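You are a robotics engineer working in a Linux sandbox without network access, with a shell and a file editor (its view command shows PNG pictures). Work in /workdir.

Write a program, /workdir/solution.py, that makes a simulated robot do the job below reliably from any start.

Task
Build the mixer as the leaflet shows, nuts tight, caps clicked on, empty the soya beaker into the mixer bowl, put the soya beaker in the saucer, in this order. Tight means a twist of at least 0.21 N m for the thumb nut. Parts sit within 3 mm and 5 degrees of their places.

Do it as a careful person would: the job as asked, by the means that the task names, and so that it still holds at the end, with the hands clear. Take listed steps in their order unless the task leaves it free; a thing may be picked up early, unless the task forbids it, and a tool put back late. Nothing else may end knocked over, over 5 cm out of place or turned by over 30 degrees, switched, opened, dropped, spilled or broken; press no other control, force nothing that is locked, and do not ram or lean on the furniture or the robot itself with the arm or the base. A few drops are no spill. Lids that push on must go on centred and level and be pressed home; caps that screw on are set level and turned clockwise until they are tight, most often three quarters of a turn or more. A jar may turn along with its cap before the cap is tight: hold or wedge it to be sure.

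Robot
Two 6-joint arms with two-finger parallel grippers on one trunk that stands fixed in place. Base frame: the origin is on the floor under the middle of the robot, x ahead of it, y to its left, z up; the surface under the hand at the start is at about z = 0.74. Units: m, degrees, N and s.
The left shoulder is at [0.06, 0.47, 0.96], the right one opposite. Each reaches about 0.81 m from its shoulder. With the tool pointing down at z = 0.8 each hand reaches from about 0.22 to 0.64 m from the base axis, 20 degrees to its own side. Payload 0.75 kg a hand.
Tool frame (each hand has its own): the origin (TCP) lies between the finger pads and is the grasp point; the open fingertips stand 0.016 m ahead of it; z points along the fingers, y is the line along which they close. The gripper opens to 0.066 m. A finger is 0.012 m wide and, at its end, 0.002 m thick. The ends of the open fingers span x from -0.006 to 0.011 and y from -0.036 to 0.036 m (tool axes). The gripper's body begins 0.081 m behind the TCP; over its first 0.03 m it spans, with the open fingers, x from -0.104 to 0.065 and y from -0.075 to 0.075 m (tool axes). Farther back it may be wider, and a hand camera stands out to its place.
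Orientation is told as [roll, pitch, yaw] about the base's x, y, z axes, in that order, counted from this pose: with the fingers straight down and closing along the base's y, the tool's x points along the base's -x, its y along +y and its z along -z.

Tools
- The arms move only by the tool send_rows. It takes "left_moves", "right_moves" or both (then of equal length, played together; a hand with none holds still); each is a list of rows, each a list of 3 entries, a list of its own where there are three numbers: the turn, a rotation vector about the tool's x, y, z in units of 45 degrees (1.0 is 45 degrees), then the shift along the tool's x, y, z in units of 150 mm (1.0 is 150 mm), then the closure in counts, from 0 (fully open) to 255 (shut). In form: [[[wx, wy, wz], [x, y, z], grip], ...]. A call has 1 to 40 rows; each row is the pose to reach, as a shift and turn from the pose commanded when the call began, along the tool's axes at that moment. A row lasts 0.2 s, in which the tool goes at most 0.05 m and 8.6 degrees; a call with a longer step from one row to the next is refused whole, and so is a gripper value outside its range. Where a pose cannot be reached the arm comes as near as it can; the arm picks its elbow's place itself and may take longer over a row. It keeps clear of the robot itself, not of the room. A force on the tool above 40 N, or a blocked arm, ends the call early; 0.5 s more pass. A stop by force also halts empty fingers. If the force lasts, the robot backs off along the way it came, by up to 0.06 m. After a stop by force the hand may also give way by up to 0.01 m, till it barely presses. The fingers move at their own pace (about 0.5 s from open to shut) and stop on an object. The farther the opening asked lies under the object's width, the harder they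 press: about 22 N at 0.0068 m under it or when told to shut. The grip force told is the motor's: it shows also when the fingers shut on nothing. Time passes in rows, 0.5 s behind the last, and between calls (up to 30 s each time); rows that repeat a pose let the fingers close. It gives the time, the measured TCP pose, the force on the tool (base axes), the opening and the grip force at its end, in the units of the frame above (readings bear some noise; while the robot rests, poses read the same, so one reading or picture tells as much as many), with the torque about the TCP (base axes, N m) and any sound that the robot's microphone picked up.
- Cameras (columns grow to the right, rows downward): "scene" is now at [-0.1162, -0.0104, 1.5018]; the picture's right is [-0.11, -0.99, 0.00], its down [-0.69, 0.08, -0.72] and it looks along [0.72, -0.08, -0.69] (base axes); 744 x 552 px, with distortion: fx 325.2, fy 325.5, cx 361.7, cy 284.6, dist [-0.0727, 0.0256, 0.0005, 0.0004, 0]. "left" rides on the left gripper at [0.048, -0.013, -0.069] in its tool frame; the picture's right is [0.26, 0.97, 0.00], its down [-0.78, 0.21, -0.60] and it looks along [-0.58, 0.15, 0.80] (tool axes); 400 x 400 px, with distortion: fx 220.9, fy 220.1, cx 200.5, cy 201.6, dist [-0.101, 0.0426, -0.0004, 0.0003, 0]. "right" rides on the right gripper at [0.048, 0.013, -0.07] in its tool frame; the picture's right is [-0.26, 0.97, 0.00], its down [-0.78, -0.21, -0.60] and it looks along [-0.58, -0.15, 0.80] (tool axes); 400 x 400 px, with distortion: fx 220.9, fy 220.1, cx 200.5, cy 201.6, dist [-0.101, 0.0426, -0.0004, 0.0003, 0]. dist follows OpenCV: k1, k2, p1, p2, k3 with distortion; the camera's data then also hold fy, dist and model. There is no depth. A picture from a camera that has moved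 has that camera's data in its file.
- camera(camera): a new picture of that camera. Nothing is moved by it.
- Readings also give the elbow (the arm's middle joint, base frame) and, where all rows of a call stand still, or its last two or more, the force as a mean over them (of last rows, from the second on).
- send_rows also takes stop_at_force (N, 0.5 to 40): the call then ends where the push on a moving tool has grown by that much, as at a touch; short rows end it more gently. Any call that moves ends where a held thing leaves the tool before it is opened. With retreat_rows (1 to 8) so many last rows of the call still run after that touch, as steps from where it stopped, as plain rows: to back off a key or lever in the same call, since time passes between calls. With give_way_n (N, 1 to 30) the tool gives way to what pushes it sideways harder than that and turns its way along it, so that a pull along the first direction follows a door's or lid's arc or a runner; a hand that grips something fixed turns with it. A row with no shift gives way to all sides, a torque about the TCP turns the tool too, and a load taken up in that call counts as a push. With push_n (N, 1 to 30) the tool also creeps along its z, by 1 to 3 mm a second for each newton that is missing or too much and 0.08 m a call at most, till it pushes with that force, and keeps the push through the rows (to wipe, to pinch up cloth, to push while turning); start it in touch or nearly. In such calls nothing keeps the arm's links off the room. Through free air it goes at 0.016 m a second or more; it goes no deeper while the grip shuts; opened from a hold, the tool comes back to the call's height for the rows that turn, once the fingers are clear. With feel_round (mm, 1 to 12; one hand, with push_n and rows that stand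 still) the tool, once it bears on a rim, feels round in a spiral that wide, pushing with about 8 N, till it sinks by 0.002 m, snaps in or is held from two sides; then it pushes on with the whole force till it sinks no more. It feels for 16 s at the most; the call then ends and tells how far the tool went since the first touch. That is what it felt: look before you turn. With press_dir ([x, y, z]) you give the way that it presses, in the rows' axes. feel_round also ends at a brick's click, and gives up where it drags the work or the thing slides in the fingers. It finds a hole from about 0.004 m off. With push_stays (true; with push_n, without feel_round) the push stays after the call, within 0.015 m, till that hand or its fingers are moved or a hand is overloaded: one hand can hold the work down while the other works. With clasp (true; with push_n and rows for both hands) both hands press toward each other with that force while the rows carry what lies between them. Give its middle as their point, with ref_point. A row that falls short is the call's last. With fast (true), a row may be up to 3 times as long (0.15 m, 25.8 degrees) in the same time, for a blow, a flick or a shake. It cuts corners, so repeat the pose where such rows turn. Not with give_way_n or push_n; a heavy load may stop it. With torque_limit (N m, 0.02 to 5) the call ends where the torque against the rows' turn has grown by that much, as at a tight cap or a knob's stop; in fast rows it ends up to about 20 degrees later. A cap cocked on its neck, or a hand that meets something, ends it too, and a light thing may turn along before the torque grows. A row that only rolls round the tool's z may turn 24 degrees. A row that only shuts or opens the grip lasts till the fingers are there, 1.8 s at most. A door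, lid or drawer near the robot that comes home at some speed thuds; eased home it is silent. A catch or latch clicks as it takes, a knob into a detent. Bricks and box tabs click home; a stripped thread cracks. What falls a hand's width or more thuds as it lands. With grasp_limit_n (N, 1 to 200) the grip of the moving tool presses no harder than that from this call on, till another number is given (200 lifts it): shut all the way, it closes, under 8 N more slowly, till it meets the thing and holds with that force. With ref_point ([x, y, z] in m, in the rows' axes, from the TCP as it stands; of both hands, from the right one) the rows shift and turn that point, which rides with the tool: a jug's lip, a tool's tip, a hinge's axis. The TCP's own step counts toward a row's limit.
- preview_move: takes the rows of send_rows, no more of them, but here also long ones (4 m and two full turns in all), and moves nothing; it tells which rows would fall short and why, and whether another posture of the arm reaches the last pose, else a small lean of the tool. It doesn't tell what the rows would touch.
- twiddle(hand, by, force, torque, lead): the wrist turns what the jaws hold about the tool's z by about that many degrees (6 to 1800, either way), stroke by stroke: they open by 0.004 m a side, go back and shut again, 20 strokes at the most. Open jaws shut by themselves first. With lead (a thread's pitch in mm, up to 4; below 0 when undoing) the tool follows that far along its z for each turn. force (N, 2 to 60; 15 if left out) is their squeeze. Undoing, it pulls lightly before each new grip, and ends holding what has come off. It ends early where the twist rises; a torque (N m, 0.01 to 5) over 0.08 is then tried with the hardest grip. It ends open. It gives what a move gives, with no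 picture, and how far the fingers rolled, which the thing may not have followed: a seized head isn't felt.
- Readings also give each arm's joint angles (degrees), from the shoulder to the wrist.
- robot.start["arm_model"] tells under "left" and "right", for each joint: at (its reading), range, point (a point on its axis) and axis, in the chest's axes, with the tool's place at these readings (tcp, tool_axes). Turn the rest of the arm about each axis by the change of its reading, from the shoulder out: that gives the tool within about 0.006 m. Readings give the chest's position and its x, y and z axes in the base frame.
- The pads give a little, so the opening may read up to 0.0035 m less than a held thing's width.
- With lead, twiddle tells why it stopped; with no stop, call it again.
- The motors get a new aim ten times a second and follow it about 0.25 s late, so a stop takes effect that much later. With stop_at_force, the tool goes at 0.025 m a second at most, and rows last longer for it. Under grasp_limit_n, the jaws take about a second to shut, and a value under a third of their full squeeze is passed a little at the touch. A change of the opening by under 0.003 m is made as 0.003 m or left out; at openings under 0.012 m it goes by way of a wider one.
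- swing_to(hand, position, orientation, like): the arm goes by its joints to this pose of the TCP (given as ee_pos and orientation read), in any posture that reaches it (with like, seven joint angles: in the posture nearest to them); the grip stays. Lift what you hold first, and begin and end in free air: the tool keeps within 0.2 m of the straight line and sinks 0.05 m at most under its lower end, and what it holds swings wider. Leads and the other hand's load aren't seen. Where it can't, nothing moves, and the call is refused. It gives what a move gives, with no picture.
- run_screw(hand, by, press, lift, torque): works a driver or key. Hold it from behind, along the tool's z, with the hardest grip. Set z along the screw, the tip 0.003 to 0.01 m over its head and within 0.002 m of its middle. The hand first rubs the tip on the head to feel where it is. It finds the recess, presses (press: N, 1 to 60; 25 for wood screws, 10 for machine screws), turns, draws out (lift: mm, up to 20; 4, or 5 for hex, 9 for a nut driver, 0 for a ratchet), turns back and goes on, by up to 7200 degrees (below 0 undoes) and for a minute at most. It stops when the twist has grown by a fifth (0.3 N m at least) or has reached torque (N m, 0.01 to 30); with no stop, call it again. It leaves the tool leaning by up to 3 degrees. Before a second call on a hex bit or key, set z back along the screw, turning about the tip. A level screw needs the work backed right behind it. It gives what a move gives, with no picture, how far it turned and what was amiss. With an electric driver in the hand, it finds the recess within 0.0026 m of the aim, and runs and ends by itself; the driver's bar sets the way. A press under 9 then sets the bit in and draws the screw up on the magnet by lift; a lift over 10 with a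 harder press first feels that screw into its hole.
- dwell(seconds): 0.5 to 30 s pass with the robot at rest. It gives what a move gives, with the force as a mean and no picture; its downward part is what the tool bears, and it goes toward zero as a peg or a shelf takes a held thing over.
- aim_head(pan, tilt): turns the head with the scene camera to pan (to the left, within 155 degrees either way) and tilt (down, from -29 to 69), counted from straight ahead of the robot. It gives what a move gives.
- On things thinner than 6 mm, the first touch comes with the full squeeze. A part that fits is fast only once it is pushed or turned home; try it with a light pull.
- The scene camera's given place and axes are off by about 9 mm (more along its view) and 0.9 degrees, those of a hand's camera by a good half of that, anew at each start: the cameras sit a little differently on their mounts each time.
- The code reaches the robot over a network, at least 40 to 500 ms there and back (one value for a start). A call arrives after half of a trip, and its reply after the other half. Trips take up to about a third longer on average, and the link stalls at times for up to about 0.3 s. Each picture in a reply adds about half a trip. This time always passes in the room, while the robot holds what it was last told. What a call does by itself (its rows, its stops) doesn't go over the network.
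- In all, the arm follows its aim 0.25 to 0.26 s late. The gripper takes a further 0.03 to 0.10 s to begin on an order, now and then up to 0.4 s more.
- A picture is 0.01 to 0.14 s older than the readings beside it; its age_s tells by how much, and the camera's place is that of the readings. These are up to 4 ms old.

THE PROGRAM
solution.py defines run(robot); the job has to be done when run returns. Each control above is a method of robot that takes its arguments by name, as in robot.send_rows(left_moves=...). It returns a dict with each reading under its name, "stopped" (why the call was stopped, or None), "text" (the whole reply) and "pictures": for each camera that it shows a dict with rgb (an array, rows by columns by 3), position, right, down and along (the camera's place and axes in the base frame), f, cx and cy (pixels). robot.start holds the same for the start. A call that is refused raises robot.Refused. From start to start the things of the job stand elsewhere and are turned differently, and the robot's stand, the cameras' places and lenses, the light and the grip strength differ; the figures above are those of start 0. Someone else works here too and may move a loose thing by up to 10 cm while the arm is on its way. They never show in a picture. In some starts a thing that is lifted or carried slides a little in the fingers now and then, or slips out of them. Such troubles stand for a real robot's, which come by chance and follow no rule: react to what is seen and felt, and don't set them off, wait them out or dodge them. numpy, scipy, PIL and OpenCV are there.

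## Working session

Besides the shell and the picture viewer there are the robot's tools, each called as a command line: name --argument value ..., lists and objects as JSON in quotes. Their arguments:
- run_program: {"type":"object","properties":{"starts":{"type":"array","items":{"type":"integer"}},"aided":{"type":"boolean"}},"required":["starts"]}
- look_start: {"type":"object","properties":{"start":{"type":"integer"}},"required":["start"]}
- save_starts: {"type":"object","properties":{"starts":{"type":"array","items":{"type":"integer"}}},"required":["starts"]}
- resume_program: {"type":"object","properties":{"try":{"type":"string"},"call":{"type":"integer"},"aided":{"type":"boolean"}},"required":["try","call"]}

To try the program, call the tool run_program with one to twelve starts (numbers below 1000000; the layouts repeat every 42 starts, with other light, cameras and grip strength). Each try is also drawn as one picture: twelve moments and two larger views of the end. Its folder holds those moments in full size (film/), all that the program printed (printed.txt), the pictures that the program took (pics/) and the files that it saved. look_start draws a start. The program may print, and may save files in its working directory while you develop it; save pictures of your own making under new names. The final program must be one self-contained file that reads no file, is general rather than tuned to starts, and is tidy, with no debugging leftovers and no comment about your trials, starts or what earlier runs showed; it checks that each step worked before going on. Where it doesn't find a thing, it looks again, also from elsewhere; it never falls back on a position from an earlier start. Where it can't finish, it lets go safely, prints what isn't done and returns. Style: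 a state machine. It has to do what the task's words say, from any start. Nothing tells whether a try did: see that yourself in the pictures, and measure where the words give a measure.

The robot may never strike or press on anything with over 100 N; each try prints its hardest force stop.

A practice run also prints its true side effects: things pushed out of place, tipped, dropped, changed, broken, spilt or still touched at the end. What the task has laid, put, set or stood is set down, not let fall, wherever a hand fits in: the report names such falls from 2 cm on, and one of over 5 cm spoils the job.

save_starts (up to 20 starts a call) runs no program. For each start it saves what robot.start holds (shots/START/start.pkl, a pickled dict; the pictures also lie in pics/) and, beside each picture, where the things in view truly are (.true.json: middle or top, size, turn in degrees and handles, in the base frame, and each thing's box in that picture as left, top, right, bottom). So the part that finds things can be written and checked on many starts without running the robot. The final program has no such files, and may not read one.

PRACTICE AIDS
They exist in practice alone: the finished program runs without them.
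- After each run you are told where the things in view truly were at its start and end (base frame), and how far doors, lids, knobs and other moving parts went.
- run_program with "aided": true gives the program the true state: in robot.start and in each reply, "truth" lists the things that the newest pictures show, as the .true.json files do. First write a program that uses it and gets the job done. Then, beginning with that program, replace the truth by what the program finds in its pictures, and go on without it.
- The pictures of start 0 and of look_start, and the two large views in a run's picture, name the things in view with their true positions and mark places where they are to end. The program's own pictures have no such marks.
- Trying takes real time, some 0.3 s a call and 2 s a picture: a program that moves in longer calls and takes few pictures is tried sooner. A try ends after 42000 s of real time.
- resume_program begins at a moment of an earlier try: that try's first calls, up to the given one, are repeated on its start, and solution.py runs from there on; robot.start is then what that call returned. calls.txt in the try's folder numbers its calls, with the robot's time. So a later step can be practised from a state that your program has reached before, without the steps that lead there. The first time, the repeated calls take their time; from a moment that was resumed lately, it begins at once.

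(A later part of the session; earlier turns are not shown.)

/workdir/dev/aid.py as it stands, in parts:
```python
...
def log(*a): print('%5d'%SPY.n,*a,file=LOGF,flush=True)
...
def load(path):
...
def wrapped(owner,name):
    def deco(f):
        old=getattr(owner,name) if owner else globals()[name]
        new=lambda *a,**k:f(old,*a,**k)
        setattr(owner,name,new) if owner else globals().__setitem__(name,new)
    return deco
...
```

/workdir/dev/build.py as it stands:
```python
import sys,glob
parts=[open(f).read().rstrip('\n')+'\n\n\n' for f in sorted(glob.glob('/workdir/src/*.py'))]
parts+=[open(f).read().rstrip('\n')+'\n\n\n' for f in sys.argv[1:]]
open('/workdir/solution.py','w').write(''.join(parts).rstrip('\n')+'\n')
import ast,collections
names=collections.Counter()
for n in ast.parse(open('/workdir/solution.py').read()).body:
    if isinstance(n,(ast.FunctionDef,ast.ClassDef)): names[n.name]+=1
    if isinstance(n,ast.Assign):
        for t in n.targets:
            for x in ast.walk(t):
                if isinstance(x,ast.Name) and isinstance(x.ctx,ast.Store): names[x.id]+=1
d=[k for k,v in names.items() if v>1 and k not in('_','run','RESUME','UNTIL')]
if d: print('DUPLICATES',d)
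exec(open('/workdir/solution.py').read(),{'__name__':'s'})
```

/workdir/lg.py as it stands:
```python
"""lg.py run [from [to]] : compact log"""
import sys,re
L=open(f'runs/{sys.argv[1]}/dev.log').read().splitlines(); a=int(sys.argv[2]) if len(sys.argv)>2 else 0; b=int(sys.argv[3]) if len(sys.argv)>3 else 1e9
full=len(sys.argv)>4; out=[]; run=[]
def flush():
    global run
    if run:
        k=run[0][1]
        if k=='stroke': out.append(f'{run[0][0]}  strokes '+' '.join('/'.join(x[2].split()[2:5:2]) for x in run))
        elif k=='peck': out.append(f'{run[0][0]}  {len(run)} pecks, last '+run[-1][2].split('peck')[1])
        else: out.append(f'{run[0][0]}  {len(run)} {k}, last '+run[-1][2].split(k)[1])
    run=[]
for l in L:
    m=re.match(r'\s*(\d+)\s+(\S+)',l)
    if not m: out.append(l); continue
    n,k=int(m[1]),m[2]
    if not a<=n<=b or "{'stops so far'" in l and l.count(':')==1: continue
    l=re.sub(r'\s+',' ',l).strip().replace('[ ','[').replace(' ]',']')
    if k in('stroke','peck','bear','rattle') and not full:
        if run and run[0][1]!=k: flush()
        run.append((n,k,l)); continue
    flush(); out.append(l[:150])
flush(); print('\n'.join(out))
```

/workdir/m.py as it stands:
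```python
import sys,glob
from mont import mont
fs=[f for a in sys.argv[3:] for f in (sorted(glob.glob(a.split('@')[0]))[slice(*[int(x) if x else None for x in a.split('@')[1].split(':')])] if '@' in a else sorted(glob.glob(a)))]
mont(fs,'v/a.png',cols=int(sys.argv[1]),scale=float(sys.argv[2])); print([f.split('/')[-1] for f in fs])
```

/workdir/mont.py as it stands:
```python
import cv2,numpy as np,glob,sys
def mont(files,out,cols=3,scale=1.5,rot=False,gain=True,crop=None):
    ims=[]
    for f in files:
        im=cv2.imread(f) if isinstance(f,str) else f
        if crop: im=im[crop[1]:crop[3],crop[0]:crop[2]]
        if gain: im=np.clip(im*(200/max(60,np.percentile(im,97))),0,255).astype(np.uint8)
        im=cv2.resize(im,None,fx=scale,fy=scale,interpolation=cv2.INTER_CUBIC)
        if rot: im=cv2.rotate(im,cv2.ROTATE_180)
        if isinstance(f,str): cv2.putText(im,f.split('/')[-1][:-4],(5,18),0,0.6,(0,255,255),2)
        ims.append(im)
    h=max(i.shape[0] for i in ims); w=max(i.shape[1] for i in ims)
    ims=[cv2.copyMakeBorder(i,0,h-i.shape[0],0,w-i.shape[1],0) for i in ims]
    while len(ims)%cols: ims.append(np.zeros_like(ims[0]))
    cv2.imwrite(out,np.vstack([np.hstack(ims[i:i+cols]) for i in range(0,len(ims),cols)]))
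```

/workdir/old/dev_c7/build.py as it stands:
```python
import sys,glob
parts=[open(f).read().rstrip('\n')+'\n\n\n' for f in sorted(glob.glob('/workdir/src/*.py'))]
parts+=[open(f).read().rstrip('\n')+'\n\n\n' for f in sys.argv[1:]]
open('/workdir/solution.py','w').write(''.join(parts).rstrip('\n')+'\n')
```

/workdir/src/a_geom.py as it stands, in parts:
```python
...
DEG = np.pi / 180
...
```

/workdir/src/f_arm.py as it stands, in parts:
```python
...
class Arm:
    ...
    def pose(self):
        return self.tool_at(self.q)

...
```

View /workdir/v/a.png

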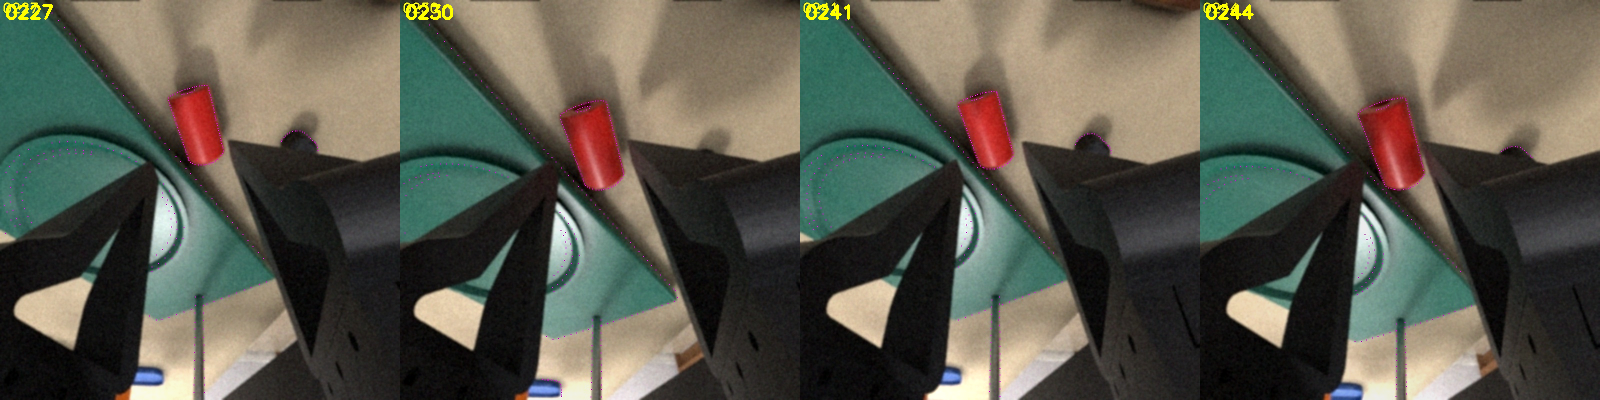

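```bash
cd /workdir && cat src/h_x_find.py; sed -n '/^def tighten/,$p' src/k_seat.py; cat dev/replay.py
```

```text
# ---------------------------------------------------------------------------
# Finding things in a set of views
# ---------------------------------------------------------------------------

PALE = ("white", "steel")
ON_ITS_SIDE, UPSIDE_DOWN = rot_y(np.pi / 2), rot_y(np.pi)


def mosaic(views, height, measure):
    """The mean over the views, on a level plane, of an image that measure makes with a mask of its valid pixels."""
    points = np.dstack([CELLS, np.full(CELLS.shape[:2], height)])
    total, count = 0.0, 0.3
    for view in views:
        pixels, shown = view.pixels_of(points)
        image, valid = (sample(x.astype(np.float32), pixels) for x in measure(view))
        total, count = total + shown * valid * image, count + shown * valid
    return total / count


def explained(view, world, material):
    """The pixels that known things account for. Other materials may still show on the flat supports."""
    mask, back = np.zeros((view.height, view.width), bool), inv(view.pose)
    for thing in world.things:
        if thing.known:
            T = back @ thing.pose
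            drawn, inside = view.silhouettes.get(thing, (None, None))
            if drawn is None or np.abs(drawn - T).max() > 0.003:
                inside = view.silhouette(thing.shape, T, 2.5 * MM)
                view.silhouettes[thing] = T, inside
            if thing.name in world.SUPPORTS and material != thing.kind.material:
                inside = inside & ~cv2.erode(inside.astype(np.uint8), np.ones((9, 9))).astype(bool)
            mask |= inside
    return mask


def measure_table(world, views):
    """Finds the table's front and right edges as long straight lines with a plain surface beside them."""
    lines = mosaic(views, TABLE_Z, lambda view: (view.busy, ~explained(view, world, "white")))
    for axis, places, along in ((0, np.arange(0.15, 0.35, 0.002), np.arange(-0.55, 0.4, 0.01)),
                                (1, np.arange(-0.76, -0.54, 0.002), np.arange(0.32, 0.7, 0.005))):
        best = 0.0
        for slant in np.arange(-3, 3.1, 0.5) * DEG:
            across = places[:, None] + (along - along.mean()) * slant
            points = np.dstack(np.broadcast_arrays(across, along)[::1 - 2 * axis])
            strength = read_map(lines, points).mean(1)
            drop = strength[:-10] / (np.convolve(strength, np.ones(7) / 7, "valid")[4:] + 0.1)
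            if drop.max() > best:
                best, world.table[0, axis] = drop.max(), across[drop.argmax()].max()
    world.wall = world.table[0, 1] - 0.033


def hints(thing, views, most):
    """Places where the views show the thing's colour, or for a pale thing any edges, that nothing accounts for."""
    kind, world = thing.kind, thing.world

    def measure(view):
        image = view.busy if kind.material in PALE else view.looks(MATERIALS.index(kind.material))
        valid = ~explained(view, world, kind.material)
        return image * valid, 0.3 + 0.7 * valid

    size = np.hypot(*np.ptp(kind.shape.corners, axis=0)[:2]) / 2
    height = np.median(kind.shape.cloud[:, 2]) + TABLE_Z
    evidence = mosaic(views, height, measure) * world.on_table(CELLS, 4 * MM)
    evidence = blur(evidence.astype(np.float32), 0.45 * size / CELL)
    for _ in range(most):
        peak = np.unravel_index(evidence.argmax(), evidence.shape)
        if evidence[peak] < 0.025:
            return
        yield CELLS[peak]
        evidence[np.linalg.norm(CELLS - CELLS[peak], axis=2) < max(0.9 * size, 0.018)] = 0


def best_views(thing, views):
    """The views that show the thing, those that show it largest and most complete first."""
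    points = apply(thing.pose, thing.shape.cloud[::5])
    sizes = []
    for view in views:
        shown, back = view.pixels_of(points)[1], inv(view.pose)
        for shape, T, _ in blockers_for(thing, view.pose):
            shown[shown] = ~shape.hides(inv(T)[:3, 3], apply(inv(T) @ back, points[shown]), -2 * MM)
        sizes.append(shown.mean() ** 2 * (shown.mean() > 0.1) / norm(apply(back, thing.middle)))
    return [views[k] for k in np.argsort(sizes)[::-1] if sizes[k] > 0]


def trial_fit(view, thing, T, covariance):
    """Fits the thing near T without telling the filter. Returns the fit, and the pose on its support."""
    thing.reset(thing.estimator, T, covariance)
    seen_at, A = relative(thing, view)
    spread = thing.estimator.spread(A)
    fit = Fit(view, thing.shape, seen_at, spread, blockers_for(thing, view.pose))
    share = covariance @ A[:, thing.index].T @ np.linalg.inv(spread)
    return fit, nudged(T, share @ pose_gap(fit.pose, seen_at))


def merit(fit, kind):
    """How well a fit bears the thing out: by its edges, and by its colour unless it is pale."""
    return fit.support * (1 if kind.material in PALE else 0.5 + 0.5 * soft(fit.likeness, 0.1, 0.6))


def borne_out(thing, T, views):
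    """The mean merit of a pose in the views, where a single view counts for less, and the pose made better."""
    total, weight, reach = 0.0, 2.0, 3 + 0.02 * thing.shape.radius / MM
    for view in views:
        fit, fitted = trial_fit(view, thing, T, variances([reach, reach, 0.2], [0.05, 0.05, 4]))
        total, weight = total + merit(fit, thing.kind) * np.sqrt(fit.length), weight + np.sqrt(fit.length)
        T = fitted if fit.support > 0.6 else T
    return total / weight, T


def turns_to_try(thing):
    """The ways it may rest, each with the doubt in its heading."""
    kind = thing.kind
    headings = (-15, 0, 15) if thing.name == "leaflet" else range(0, round(kind.period / DEG) or 1, 30)
    turns = [(rot_z(yaw * DEG), 14 if kind.period else 0.05) for yaw in headings]
    return turns + [(rot_z(yaw * DEG) @ ON_ITS_SIDE, 14) for yaw in range(0, 180, 30) if kind.topples]


def at_rest(thing, R, xy):
    return resting_pose(thing.shape, R, xy, thing.world.floor_at(xy))


def find(thing, views, enough=0.55):
    """Looks for a thing all over the views, and tells the filter where it is. True if it is found."""
    kind, shape, estimator = thing.kind, thing.shape, thing.estimator
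    last, reach = thing.pose, 3 + 0.2 * shape.radius / MM
    thing.known, best = False, (0.0, None)
    for xy in hints(thing, views, 6):
        thing.reset(estimator, at_rest(thing, np.eye(3), xy), np.zeros((6, 6)))
        showing, tried = best_views(thing, views)[:4], []
        for view, (R, yaw) in itertools.product(showing[:2], turns_to_try(thing)):
            fit, T = trial_fit(view, thing, at_rest(thing, R, xy), variances([reach, reach, 0.2], [0.05, 0.05, yaw]))
            tried.append((merit(fit, kind), at_rest(thing, T[:3, :3], apply(T, shape.centre)[:2])))
        for _, T in sorted(tried, key=first, reverse=True)[:3]:
            best = max(best, borne_out(thing, T, showing), key=first)
        if best[0] > (0.62 if shape.radius > 0.1 else 0.72):
            break
    thing.merit, thing.examined = best[0], False
    thing.reset(estimator, best[1] if best[0] > enough else last, variances([reach / 2, reach / 2, 0.2], [0.05, 0.05, 5]))
    if best[0] > enough:
        thing.known = thing.name == "leaflet" or any([observe(view, thing) for view in best_views(thing, views)])
    return thing.known


def hole_evidence(view, thing, T):
    """Above zero if the end of a cap that faces the camera is dark or plain in the middle as it should be at T."""
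    ring = np.array([rot_z(a * DEG)[:, 0] for a in range(0, 360, 30)])
    toward = unit(apply(inv(T), [0, 0, 0]) - thing.shape.centre)[2]
    end = UP * thing.shape.corners[:, 2].max() * (toward > 0)
    pixels = view.project(apply(T, np.array([end + ring * 1.2 * MM, end + ring * 5.8 * MM])))
    inner, outer = np.median(sample(view.level, pixels).sum(2), axis=1)
    dark = 2 * soft(inner / outer, 0.9, 0.65) - 1
    return soft(abs(toward), 0.25, 0.45) * view.shows(pixels).all() * dark * -np.sign(toward)


def make_out(thing, views):
    """Decides from close views which way up a thing is and whether it leans. False if it isn't there."""
    kind, shape, start, middle = thing.kind, thing.shape, thing.pose, thing.middle
    leans = [np.eye(3)] + [rot_exp(rot_z(a * DEG)[:, 0] * 25 * DEG) for a in range(0, 360, 60)]
    tried = []
    for lean, flip in itertools.product(leans, (np.eye(3), UPSIDE_DOWN)):
        R, score = lean @ start[:3, :3] @ flip, 0.0
        T = pose(R, middle - R @ shape.centre)
        for view, doubt in zip(views * 2, (12, 6, 3, 3)):
            fit, T = trial_fit(view, thing, T, variances([doubt / 4, doubt / 4, 1.5], doubt))
            if doubt == 3:
                score += (merit(fit, kind) + 0.3 * ("cap" in thing.name) * hole_evidence(view, thing, fit.pose)) / 2
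        tried.append((score - 0.04 * soft(leaning(T), 5 * DEG, 12 * DEG), T))
    score, T = max(tried, key=first)
    if thing.name in ("nut", "sleeve") and T[2, 2] < 0:
        T = T @ pose(UPSIDE_DOWN, 2 * shape.centre)
    doubt = variances([2, 2, 1.5], 3)
    if leaning(T) < 7 * DEG:
        level = T[:3, 2] * ([0, 0, 1] if abs(T[2, 2]) > 0.5 else [1, 1, 0])
        T = at_rest(thing, rot_between(T[:3, 2], level) @ T[:3, :3], apply(T, shape.centre)[:2])
        doubt = variances([2, 2, 0.2], [0.05, 0.05, 4])
    thing.reset(thing.estimator, T, doubt)
    thing.merit = score
    thing.known = thing.examined = score > 0.55 and any([observe(view, thing) for view in views])
    return thing.known


def leaning(T):
    """How far a round thing is from standing on an end or lying on its side."""
    return abs(wrap(angle_between(T[:3, 2], UP), np.pi / 2))
def tighten(hand, nut, seat):
    """Runs a nut down its thread stroke by stroke and then pulls it tight. True if it bears the twist."""
    stand, axis_point = seat.parent, np.array([0, 0, 12 * MM])
    height = np.clip((nut.local - seat.local)[2, 3], 0, 7 * MM)

    def over_nut(above, roll):
        T = raised(pose(TOOL_DOWN, apply(stand.pose, seat.local[:3, 3])), height + 19 * MM + above)
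        for _ in range(2):
            T = T @ pose(rot_z(roll - hand.readings_for(T)[5]))
        return T

    def roll(by, step, **options):
        start, count = hand.command.copy(), int(abs(by) / step) + 1
        sinking = np.eye(6)[1] * -PITCH / (2 * np.pi) / hand.levers(axis_point)[2, 1] * bool(options)
        return hand.send([start + (np.eye(6)[5] + sinking) * by * (k + 1) / count for k in range(count)], **options)

    hand.set_grip(0.042)
    hand.travel(over_nut(0.03, -150 * DEG))
    for stroke in range(14):
        hand.look(stand, nut, others=1)
        if stroke == 0:
            hand.settle(over_nut(0.03, -150 * DEG), axis_point, across=1.5 * MM, along=5 * MM, tries=2)
            hand.move(over_nut(0, -150 * DEG), 0.01)
        hand.settle(over_nut(0, -150 * DEG), axis_point, across=1.2 * MM, along=1.2 * MM, tries=3)
        hand.check()
        hand.set_grip(0, 2)
        if not 0.022 < hand.gap < 0.03:
            hand.set_grip(0.042, 2)
            raise Setback("the fingers did not close on the nut")
        if height > 6 * MM:
            hand.dip(axis_point, 4 * MM)
        start = hand.q[5]
        roll(295 * DEG, 12 * DEG, torque_limit=0.15)
        stopped, turned, twist = hand.stopped, hand.q[5] - start, 0.0
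        height = max(0.0, height - turned / (2 * np.pi) * PITCH)
        while stopped and hand.command[5] < hand.HIGHEST[5] and hand.q[5] - start - turned < 15 * DEG and twist < 0.42:
            hand.ramp(hand.command + np.eye(6)[5] * 3 * DEG, 1, 2)
            twist = max(twist, -hand.twist)
        hand.relax()
        hand.set_grip(0.042, 2)
        nut.local = raised(nut.local, height - (nut.local - seat.local)[2, 3])
        nut.loosen(variances([0, 0, 1.0], 0))
        if twist > 0.36:
            hand.withdraw()
            hand.look(stand, nut)
            return (nut.local - seat.local)[2, 3] < 2 * MM
        roll(-150 * DEG - hand.q[5], 22 * DEG)
        hand.check()
        hand.look(nut, others=0)
        height = np.clip((nut.local - seat.local)[2, 3], 0, 7 * MM)
    hand.withdraw()
    return False


def press(hand, cap):
    """Presses on a cap with the fingertips, harder and harder till it clicks."""
    obstacles, options = hand.world.obstacles(cap), []

    def on_top(R, above):
        return pose(R, apply(cap.pose, UP * cap.shape.corners[:, 2].max()) + UP * above - R @ TIP)

    for yaw, lean in itertools.product(range(0, 360, 20), (0, -8, 8, -15, 15)):
        T = on_top(rot_z(yaw * DEG) @ rot_y(lean * DEG) @ TOOL_DOWN, 0)
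        if hand.clearance(obstacles, raised(T, -8 * MM), 5 * MM) > 3 * MM:
            options.append((hand.strain(T) + hand.strain(raised(T, 0.03)) + hand.view_cost(T) + (lean / 10) ** 2, T))
    R = min(options, key=first, default=(0, hand.home))[1][:3, :3]
    hand.set_grip(0.03)
    hand.travel(on_top(R, 0.028))
    hand.move(on_top(R, 0.01))
    if not hand.look(cap.parent, cap) and not hand.look(cap):
        raise Setback("the %s does not show on its pin" % cap.name)
    hand.set_grip(5 * MM, 2)
    hand.settle(on_top(R, 0), TIP, across=0.8 * MM, hover=HOVER)
    hand.dip(TIP, 2 * HOVER)
    touch = apply(hand.pose, TIP)
    for force in range(4, 35, 3):
        hand.bear(hand.q, -UP * force, TIP)
        if hand.clicked and force > 8 or hand.stopped or norm((apply(hand.pose, TIP) - touch)[:2]) > 6 * MM:
            break
    hand.relax(4)
    hand.lift(0.02)
    hand.set_grip(0.03)
    cap.loosen(variances([0, 0, 4], 0))
    hand.look(cap.parent, cap)
NAMES={'mixer stand':'stand','mixer bowl':'bowl','mixer paddle':'paddle','mixer bridge':'bridge','long sleeve':'sleeve','shaft bush':'bush','mixer crank':'crank','thumb nut':'nut','shaft cap':'shaft cap','crank cap':'crank cap','soya beaker':'beaker','saucer':'saucer','peg board':'board'}
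from lay import layout
def replay(run,most=99):
    start,log=pickle.load(open(f'/workdir/runs/{run}/log.pkl','rb'))
    class Rb:
        def camera(s,camera): return s.cur
    rb=Rb(); rb.start=start; W=World(); H={s:Hand(rb,W,s) for s in('left','right')}; n={s:0 for s in H}; views=[]
    for name,k,r in log:
        if name!='camera':
            for s,h in H.items():
                if s+'_moves' in k or k.get('hand')==s or name=='dwell' and n[s]==0: h.read(r)
            continue
        s=k['camera']; h=H[s]; rb.cur=r; n[s]+=1
        if n[s]==1: h.camera=Camera(h)
        elif n[s]<5: h.camera.calibrate()
        else: views.append(h.camera.shoot())
        if len(views)>=most: break
    return W,H,views
```

```bash
cd /workdir && python lg.py 051_start76 830 954 full | cut -c1-110; ls runs/051_start76/ck | tr '\n' ' '; cat > /tmp/a.py <<'EOF'
import pickle,glob
for s in range(42):
    st=pickle.load(open(f'/workdir/shots/{s}/start.pkl','rb'))
    if s==0: print([k for k in st]); print(st['text'][:300])
EOF
python /tmp/a.py; python m.py 5 0.4 runs/051_start76/look/{0846,0847,0848,0849,0850,0851,0852,0853,0860,0861,0862,0863,0864,091*,0923,0924}.jpg 2>&1 | tail -1
```

```text
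839 stroke 92 twist 0.20 gap 25.3 stopped in row 18 (right hand)
845 final twist -0.28
855 stroke 9 twist 0.19 gap 25.3 stopped in row 3 (right hand):
870 stroke 25 twist 0.21 gap 25.3 stopped in row 5 (right hand):
885 stroke 26 twist 0.16 gap 25.3 stopped in row 6 (right hand):
901 stroke 28 twist 0.13 gap 25.3 stopped in row 6 (right hand):
917 SETBACK the fingers did not close on the nut tighten_nut/tighten
917 == recover (fit the nut) t 1961
920 == tighten_nut (fit the nut) t 1965
928 stroke 24 twist 0.09 gap 24.2 stopped in row 5 (right hand):
944 stroke 25 twist 0.23 gap 25.3 stopped in row 6 (right hand):
954 == fetch (fit the nut) t 2012
0039.pkl 0058.pkl 0063.pkl 0068.pkl 0091.pkl 0111.pkl 0128.pkl 0150.pkl 0168.pkl 0188.pkl 0210.pkl 0230.pkl 0249.pkl 0269.pkl 0287.pkl 0310.pkl 0328.pkl 0346.pkl 0365.pkl 0384.pkl 0405.pkl 0424.pkl 0441.pkl 0459.pkl 0494.pkl 0522.pkl 0577.pkl 0618.pkl 0677.pkl 0707.pkl 0739.pkl 0920.pkl 0954.pkl 1028.pkl 1125.pkl 1165.pkl 1191.pkl 1258.pkl 1274.pkl 1312.pkl 1326.pkl 1374.pkl 1406.pkl ['stopped', 'text', 't', 'left_ee_pos', 'left_orientation', 'left_ft_force', 'left_ft_torque', 'left_finger_gap', 'left_grasp_force', 'left_joint angles', 'left_elbow', 'right_ee_pos', 'right_orientation', 'right_ft_force', 'right_ft_torque', 'right_finger_gap', 'right_grasp_force', 'right_joint angles', 'right_elbow', 'chest position', 'chest axes', 'head pan, tilt', 'pictures', 'arm_model']
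t: 0.0
left_ee_pos: [0.3251, 0.1404, 1.0572]
left_orientation: [0.5, 0.5, -0.1]
left_ft_force: [-0.2, 0.2, 0.2]
left_ft_torque: [0.0, 0.0, -0.04]
left_finger_gap: 0.066
left_grasp_force: 0.0
left_joint angles: [51.2, 13.0, 0.0, 73.5, 0.1, 94.2, 51.0]
left_elbow: [0.1389, 0.3721, 1.2389]
right_ee_pos
['0849.jpg', '0850.jpg', '0911.jpg', '0912.jpg', '0923.jpg']
```

```bash
cd /workdir && cat > dev/x.py <<'EOF'
RESUME='/workdir/runs/051_start76/ck/0739.pkl'
def UNTIL(job,state): return state.__name__=='fetch' or sum(job.setbacks.values())>0
@wrapped(Arm,'ramp')
def _(old,h,c,a,b):
    r=old(h,c,a,b); log('    ramp cmd %.1f q6 %.1f twist %.2f gap %.1f grip %.1f'%(h.command[5]/DEG,h.q[5]/DEG,h.twist,h.gap*1e3,r['right_grasp_force']),h.pose[:3,3]*1e3); return r
EOF
python dev/build.py dev/aid.py dev/x.py
```

```text
(no output)
```

resume_program --try "051_start76" --call 739 --aided true

```text
start 76: the program ran to its end; ended at 1848 s after 100 calls; force stops 0; side effects: none; picture: runs/052_start76/film.png
truly, at the start (base frame, m): mixer stand middle [0.575, -0.028, 0.808], turned -150.0 degrees; mixer bowl middle [0.626, 0.318, 0.776], turned 116.0 degrees; mixer paddle middle [0.68, -0.298, 0.807], turned 5.0 degrees; mixer bridge middle [0.347, 0.021, 0.745], turned -97.0 degrees; long sleeve middle [0.438, -0.285, 0.795], turned -90.0 degrees; long sleeve middle [0.438, -0.345, 0.795], turned -90.0 degrees; shaft bush middle [0.326, -0.174, 0.75], turned 55.0 degrees; mixer crank middle [0.519, -0.384, 0.757], turned -69.0 degrees; thumb nut middle [0.615, -0.408, 0.747], turned -156.0 degrees; thumb nut middle [0.332, -0.466, 0.747], turned 134.0 degrees; shaft cap middle [0.515, -0.475, 0.748], turned 131.0 degrees; crank cap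 middle [0.761, -0.421, 0.751], turned -52.0 degrees; soya beaker middle [0.441, 0.194, 0.783], turned 64.0 degrees; saucer top [0.375, 0.353, 0.744], turned -80.0 degrees; saucer middle [0.375, 0.353, 0.746], turned -80.0 degrees; peg board middle [0.41, -0.36, 0.753], turned -90.0 degrees
truly, at the end (base frame, m): mixer stand middle [0.453, -0.113, 0.808], turned 133.0 degrees; mixer bowl middle [0.451, -0.112, 0.79], turned 69.0 degrees; mixer paddle middle [0.451, -0.112, 0.825], turned 43.0 degrees; mixer bridge middle [0.453, -0.112, 0.854], turned -47.0 degrees; long sleeve middle [0.368, -0.022, 0.801], turned -62.0 degrees; long sleeve middle [0.539, -0.203, 0.801], turned -79.0 degrees; shaft bush middle [0.452, -0.112, 0.859], turned 58.0 degrees; mixer crank middle [0.519, -0.384, 0.757], turned -69.0 degrees; thumb nut middle [0.615, -0.408, 0.747], turned -156.0 degrees; thumb nut middle [0.539, -0.204, 0.866], turned -166.0 degrees; shaft cap middle [0.515, -0.475, 0.748], turned 131.0 degrees; crank cap middle [0.721, -0.423, 0.751], turned -142.0 degrees; soya beaker middle [0.441, 0.194, 0.783], turned 64.0 degrees; saucer top [0.375, 0.353, 0.744], turned -80.0 degrees; peg board middle [0.409, -0.361, 0.753], turned -90.0 degrees; leaflet middle [0.865, -0.11, 0.873], turned -88.0 degrees
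```

```bash
cd /workdir && python lg.py 052_start76 0 9999 full | grep -v "stroke 29" | cut -c1-120
```

```text
739 == tighten_nut (fit the nut) t 0
752 ramp cmd 144.5 q6 144.3 twist 0.03 gap 25.3 grip 22.3 [542.1 -204.2 883.1]
760 ramp cmd 144.6 q6 144.5 twist -0.02 gap 27.0 grip 22.2 [541.5 -205.8 881.2]
771 ramp cmd 144.7 q6 144.8 twist 0.00 gap 25.3 grip 22.4 [541.9 -204.7 880.5]
781 ramp cmd 145.3 q6 144.9 twist -0.06 gap 27.0 grip 22.2 [542.2 -204. 880.6]
789 ramp cmd 145.1 q6 144.8 twist -0.03 gap 25.1 grip 21.8 [541.7 -205.5 878.3]
797 ramp cmd 145.0 q6 144.7 twist -0.05 gap 27.0 grip 22.2 [541.7 -205.3 877.9]
808 ramp cmd 144.6 q6 144.5 twist 0.06 gap 25.1 grip 21.9 [542.3 -204.3 877.4]
816 stroke 112 twist 0.22 gap 27.0 stopped in row 20 (right hand)
817 ramp cmd -34.8 q6 -36.6 twist -0.22 gap 27.0 grip 21.8 [541.4 -206.1 876.3]
818 ramp cmd -31.8 q6 -34.1 twist -0.20 gap 27.0 grip 21.8 [541.5 -205.8 876.3]
819 ramp cmd -28.8 q6 -30.8 twist -0.15 gap 26.9 grip 21.7 [541.7 -205.5 876.2]
820 ramp cmd -25.8 q6 -27.2 twist 0.01 gap 26.6 grip 22.1 [541.6 -205.6 876.2]
821 ramp cmd -22.8 q6 -24.2 twist -0.06 gap 25.9 grip 22.2 [541.2 -205.9 876.2]
822 ramp cmd -19.8 q6 -21.4 twist -0.08 gap 25.6 grip 22.4 [540.7 -206.3 876.3]
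823 ramp cmd -21.1 q6 -21.5 twist 0.18 gap 25.6 grip 22.1 [540.7 -206.3 876.3]
831 stroke 3 twist 0.22 gap 25.3 stopped in row 3 (right hand):
832 ramp cmd -143.9 q6 -146.1 twist -0.29 gap 25.1 grip 22.0 [543.3 -205.5 878.4]
833 ramp cmd -140.9 q6 -143.3 twist -0.31 gap 25.3 grip 21.8 [543.4 -205.4 878.2]
834 ramp cmd -137.9 q6 -140.6 twist -0.34 gap 25.3 grip 22.0 [543.4 -205.4 878.2]
835 ramp cmd -134.9 q6 -137.8 twist -0.42 gap 25.3 grip 22.8 [543.5 -205.5 878.3]
835 final twist -0.42
836 ramp cmd -136.8 q6 -137.7 twist 0.05 gap 25.3 grip 22.2 [543.6 -205.4 878.3]
839 == fetch (fit the nut) t 1848
839 stand [457.3 -112.2 -46.9] t 1848 setbacks 0
```

```bash
cd /workdir && ls && wc -l src/*.py
```

```text
dev
dry.sh
dryall.sh
dv.py
lg.py
m.py
mont.py
old
pics
plot.py
reach.py
runs
shots
solution.py
src
start0
stats.py
t1.py
t10.py
t11.py
t12.py
t13.py
t14.py
t15.py
t16.py
t17.py
t18.py
t19.py
t2.py
t20.py
t21.py
t22.py
t23.py
t24.py
t25.py
t26.py
t27.py
t28.py
t29.py
t3.py
t30.py
t31.py
t32.py
t33.py
t34.py
t35.py
t36.py
t37.py
t38.py
t39.py
t4.py
t40.py
t41.py
t42.py
t43.py
t44.py
t45.py
t46.py
t5.py
t6.py
t7.py
t8.py
t9.py
tab.py
v
   117 src/a_geom.py
   176 src/b_shape.py
   237 src/c_picture.py
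   186 src/d_parts.py
    86 src/e_estimator.py
   297 src/f_arm.py
   180 src/g_sight.py
   105 src/h_world.py
   184 src/h_x_find.py
   261 src/i_hand.py
   273 src/j_carry.py
   233 src/k_seat.py
   176 src/l_walk.py
    94 src/m_pour.py
   414 src/z_job.py
  3019 total
```

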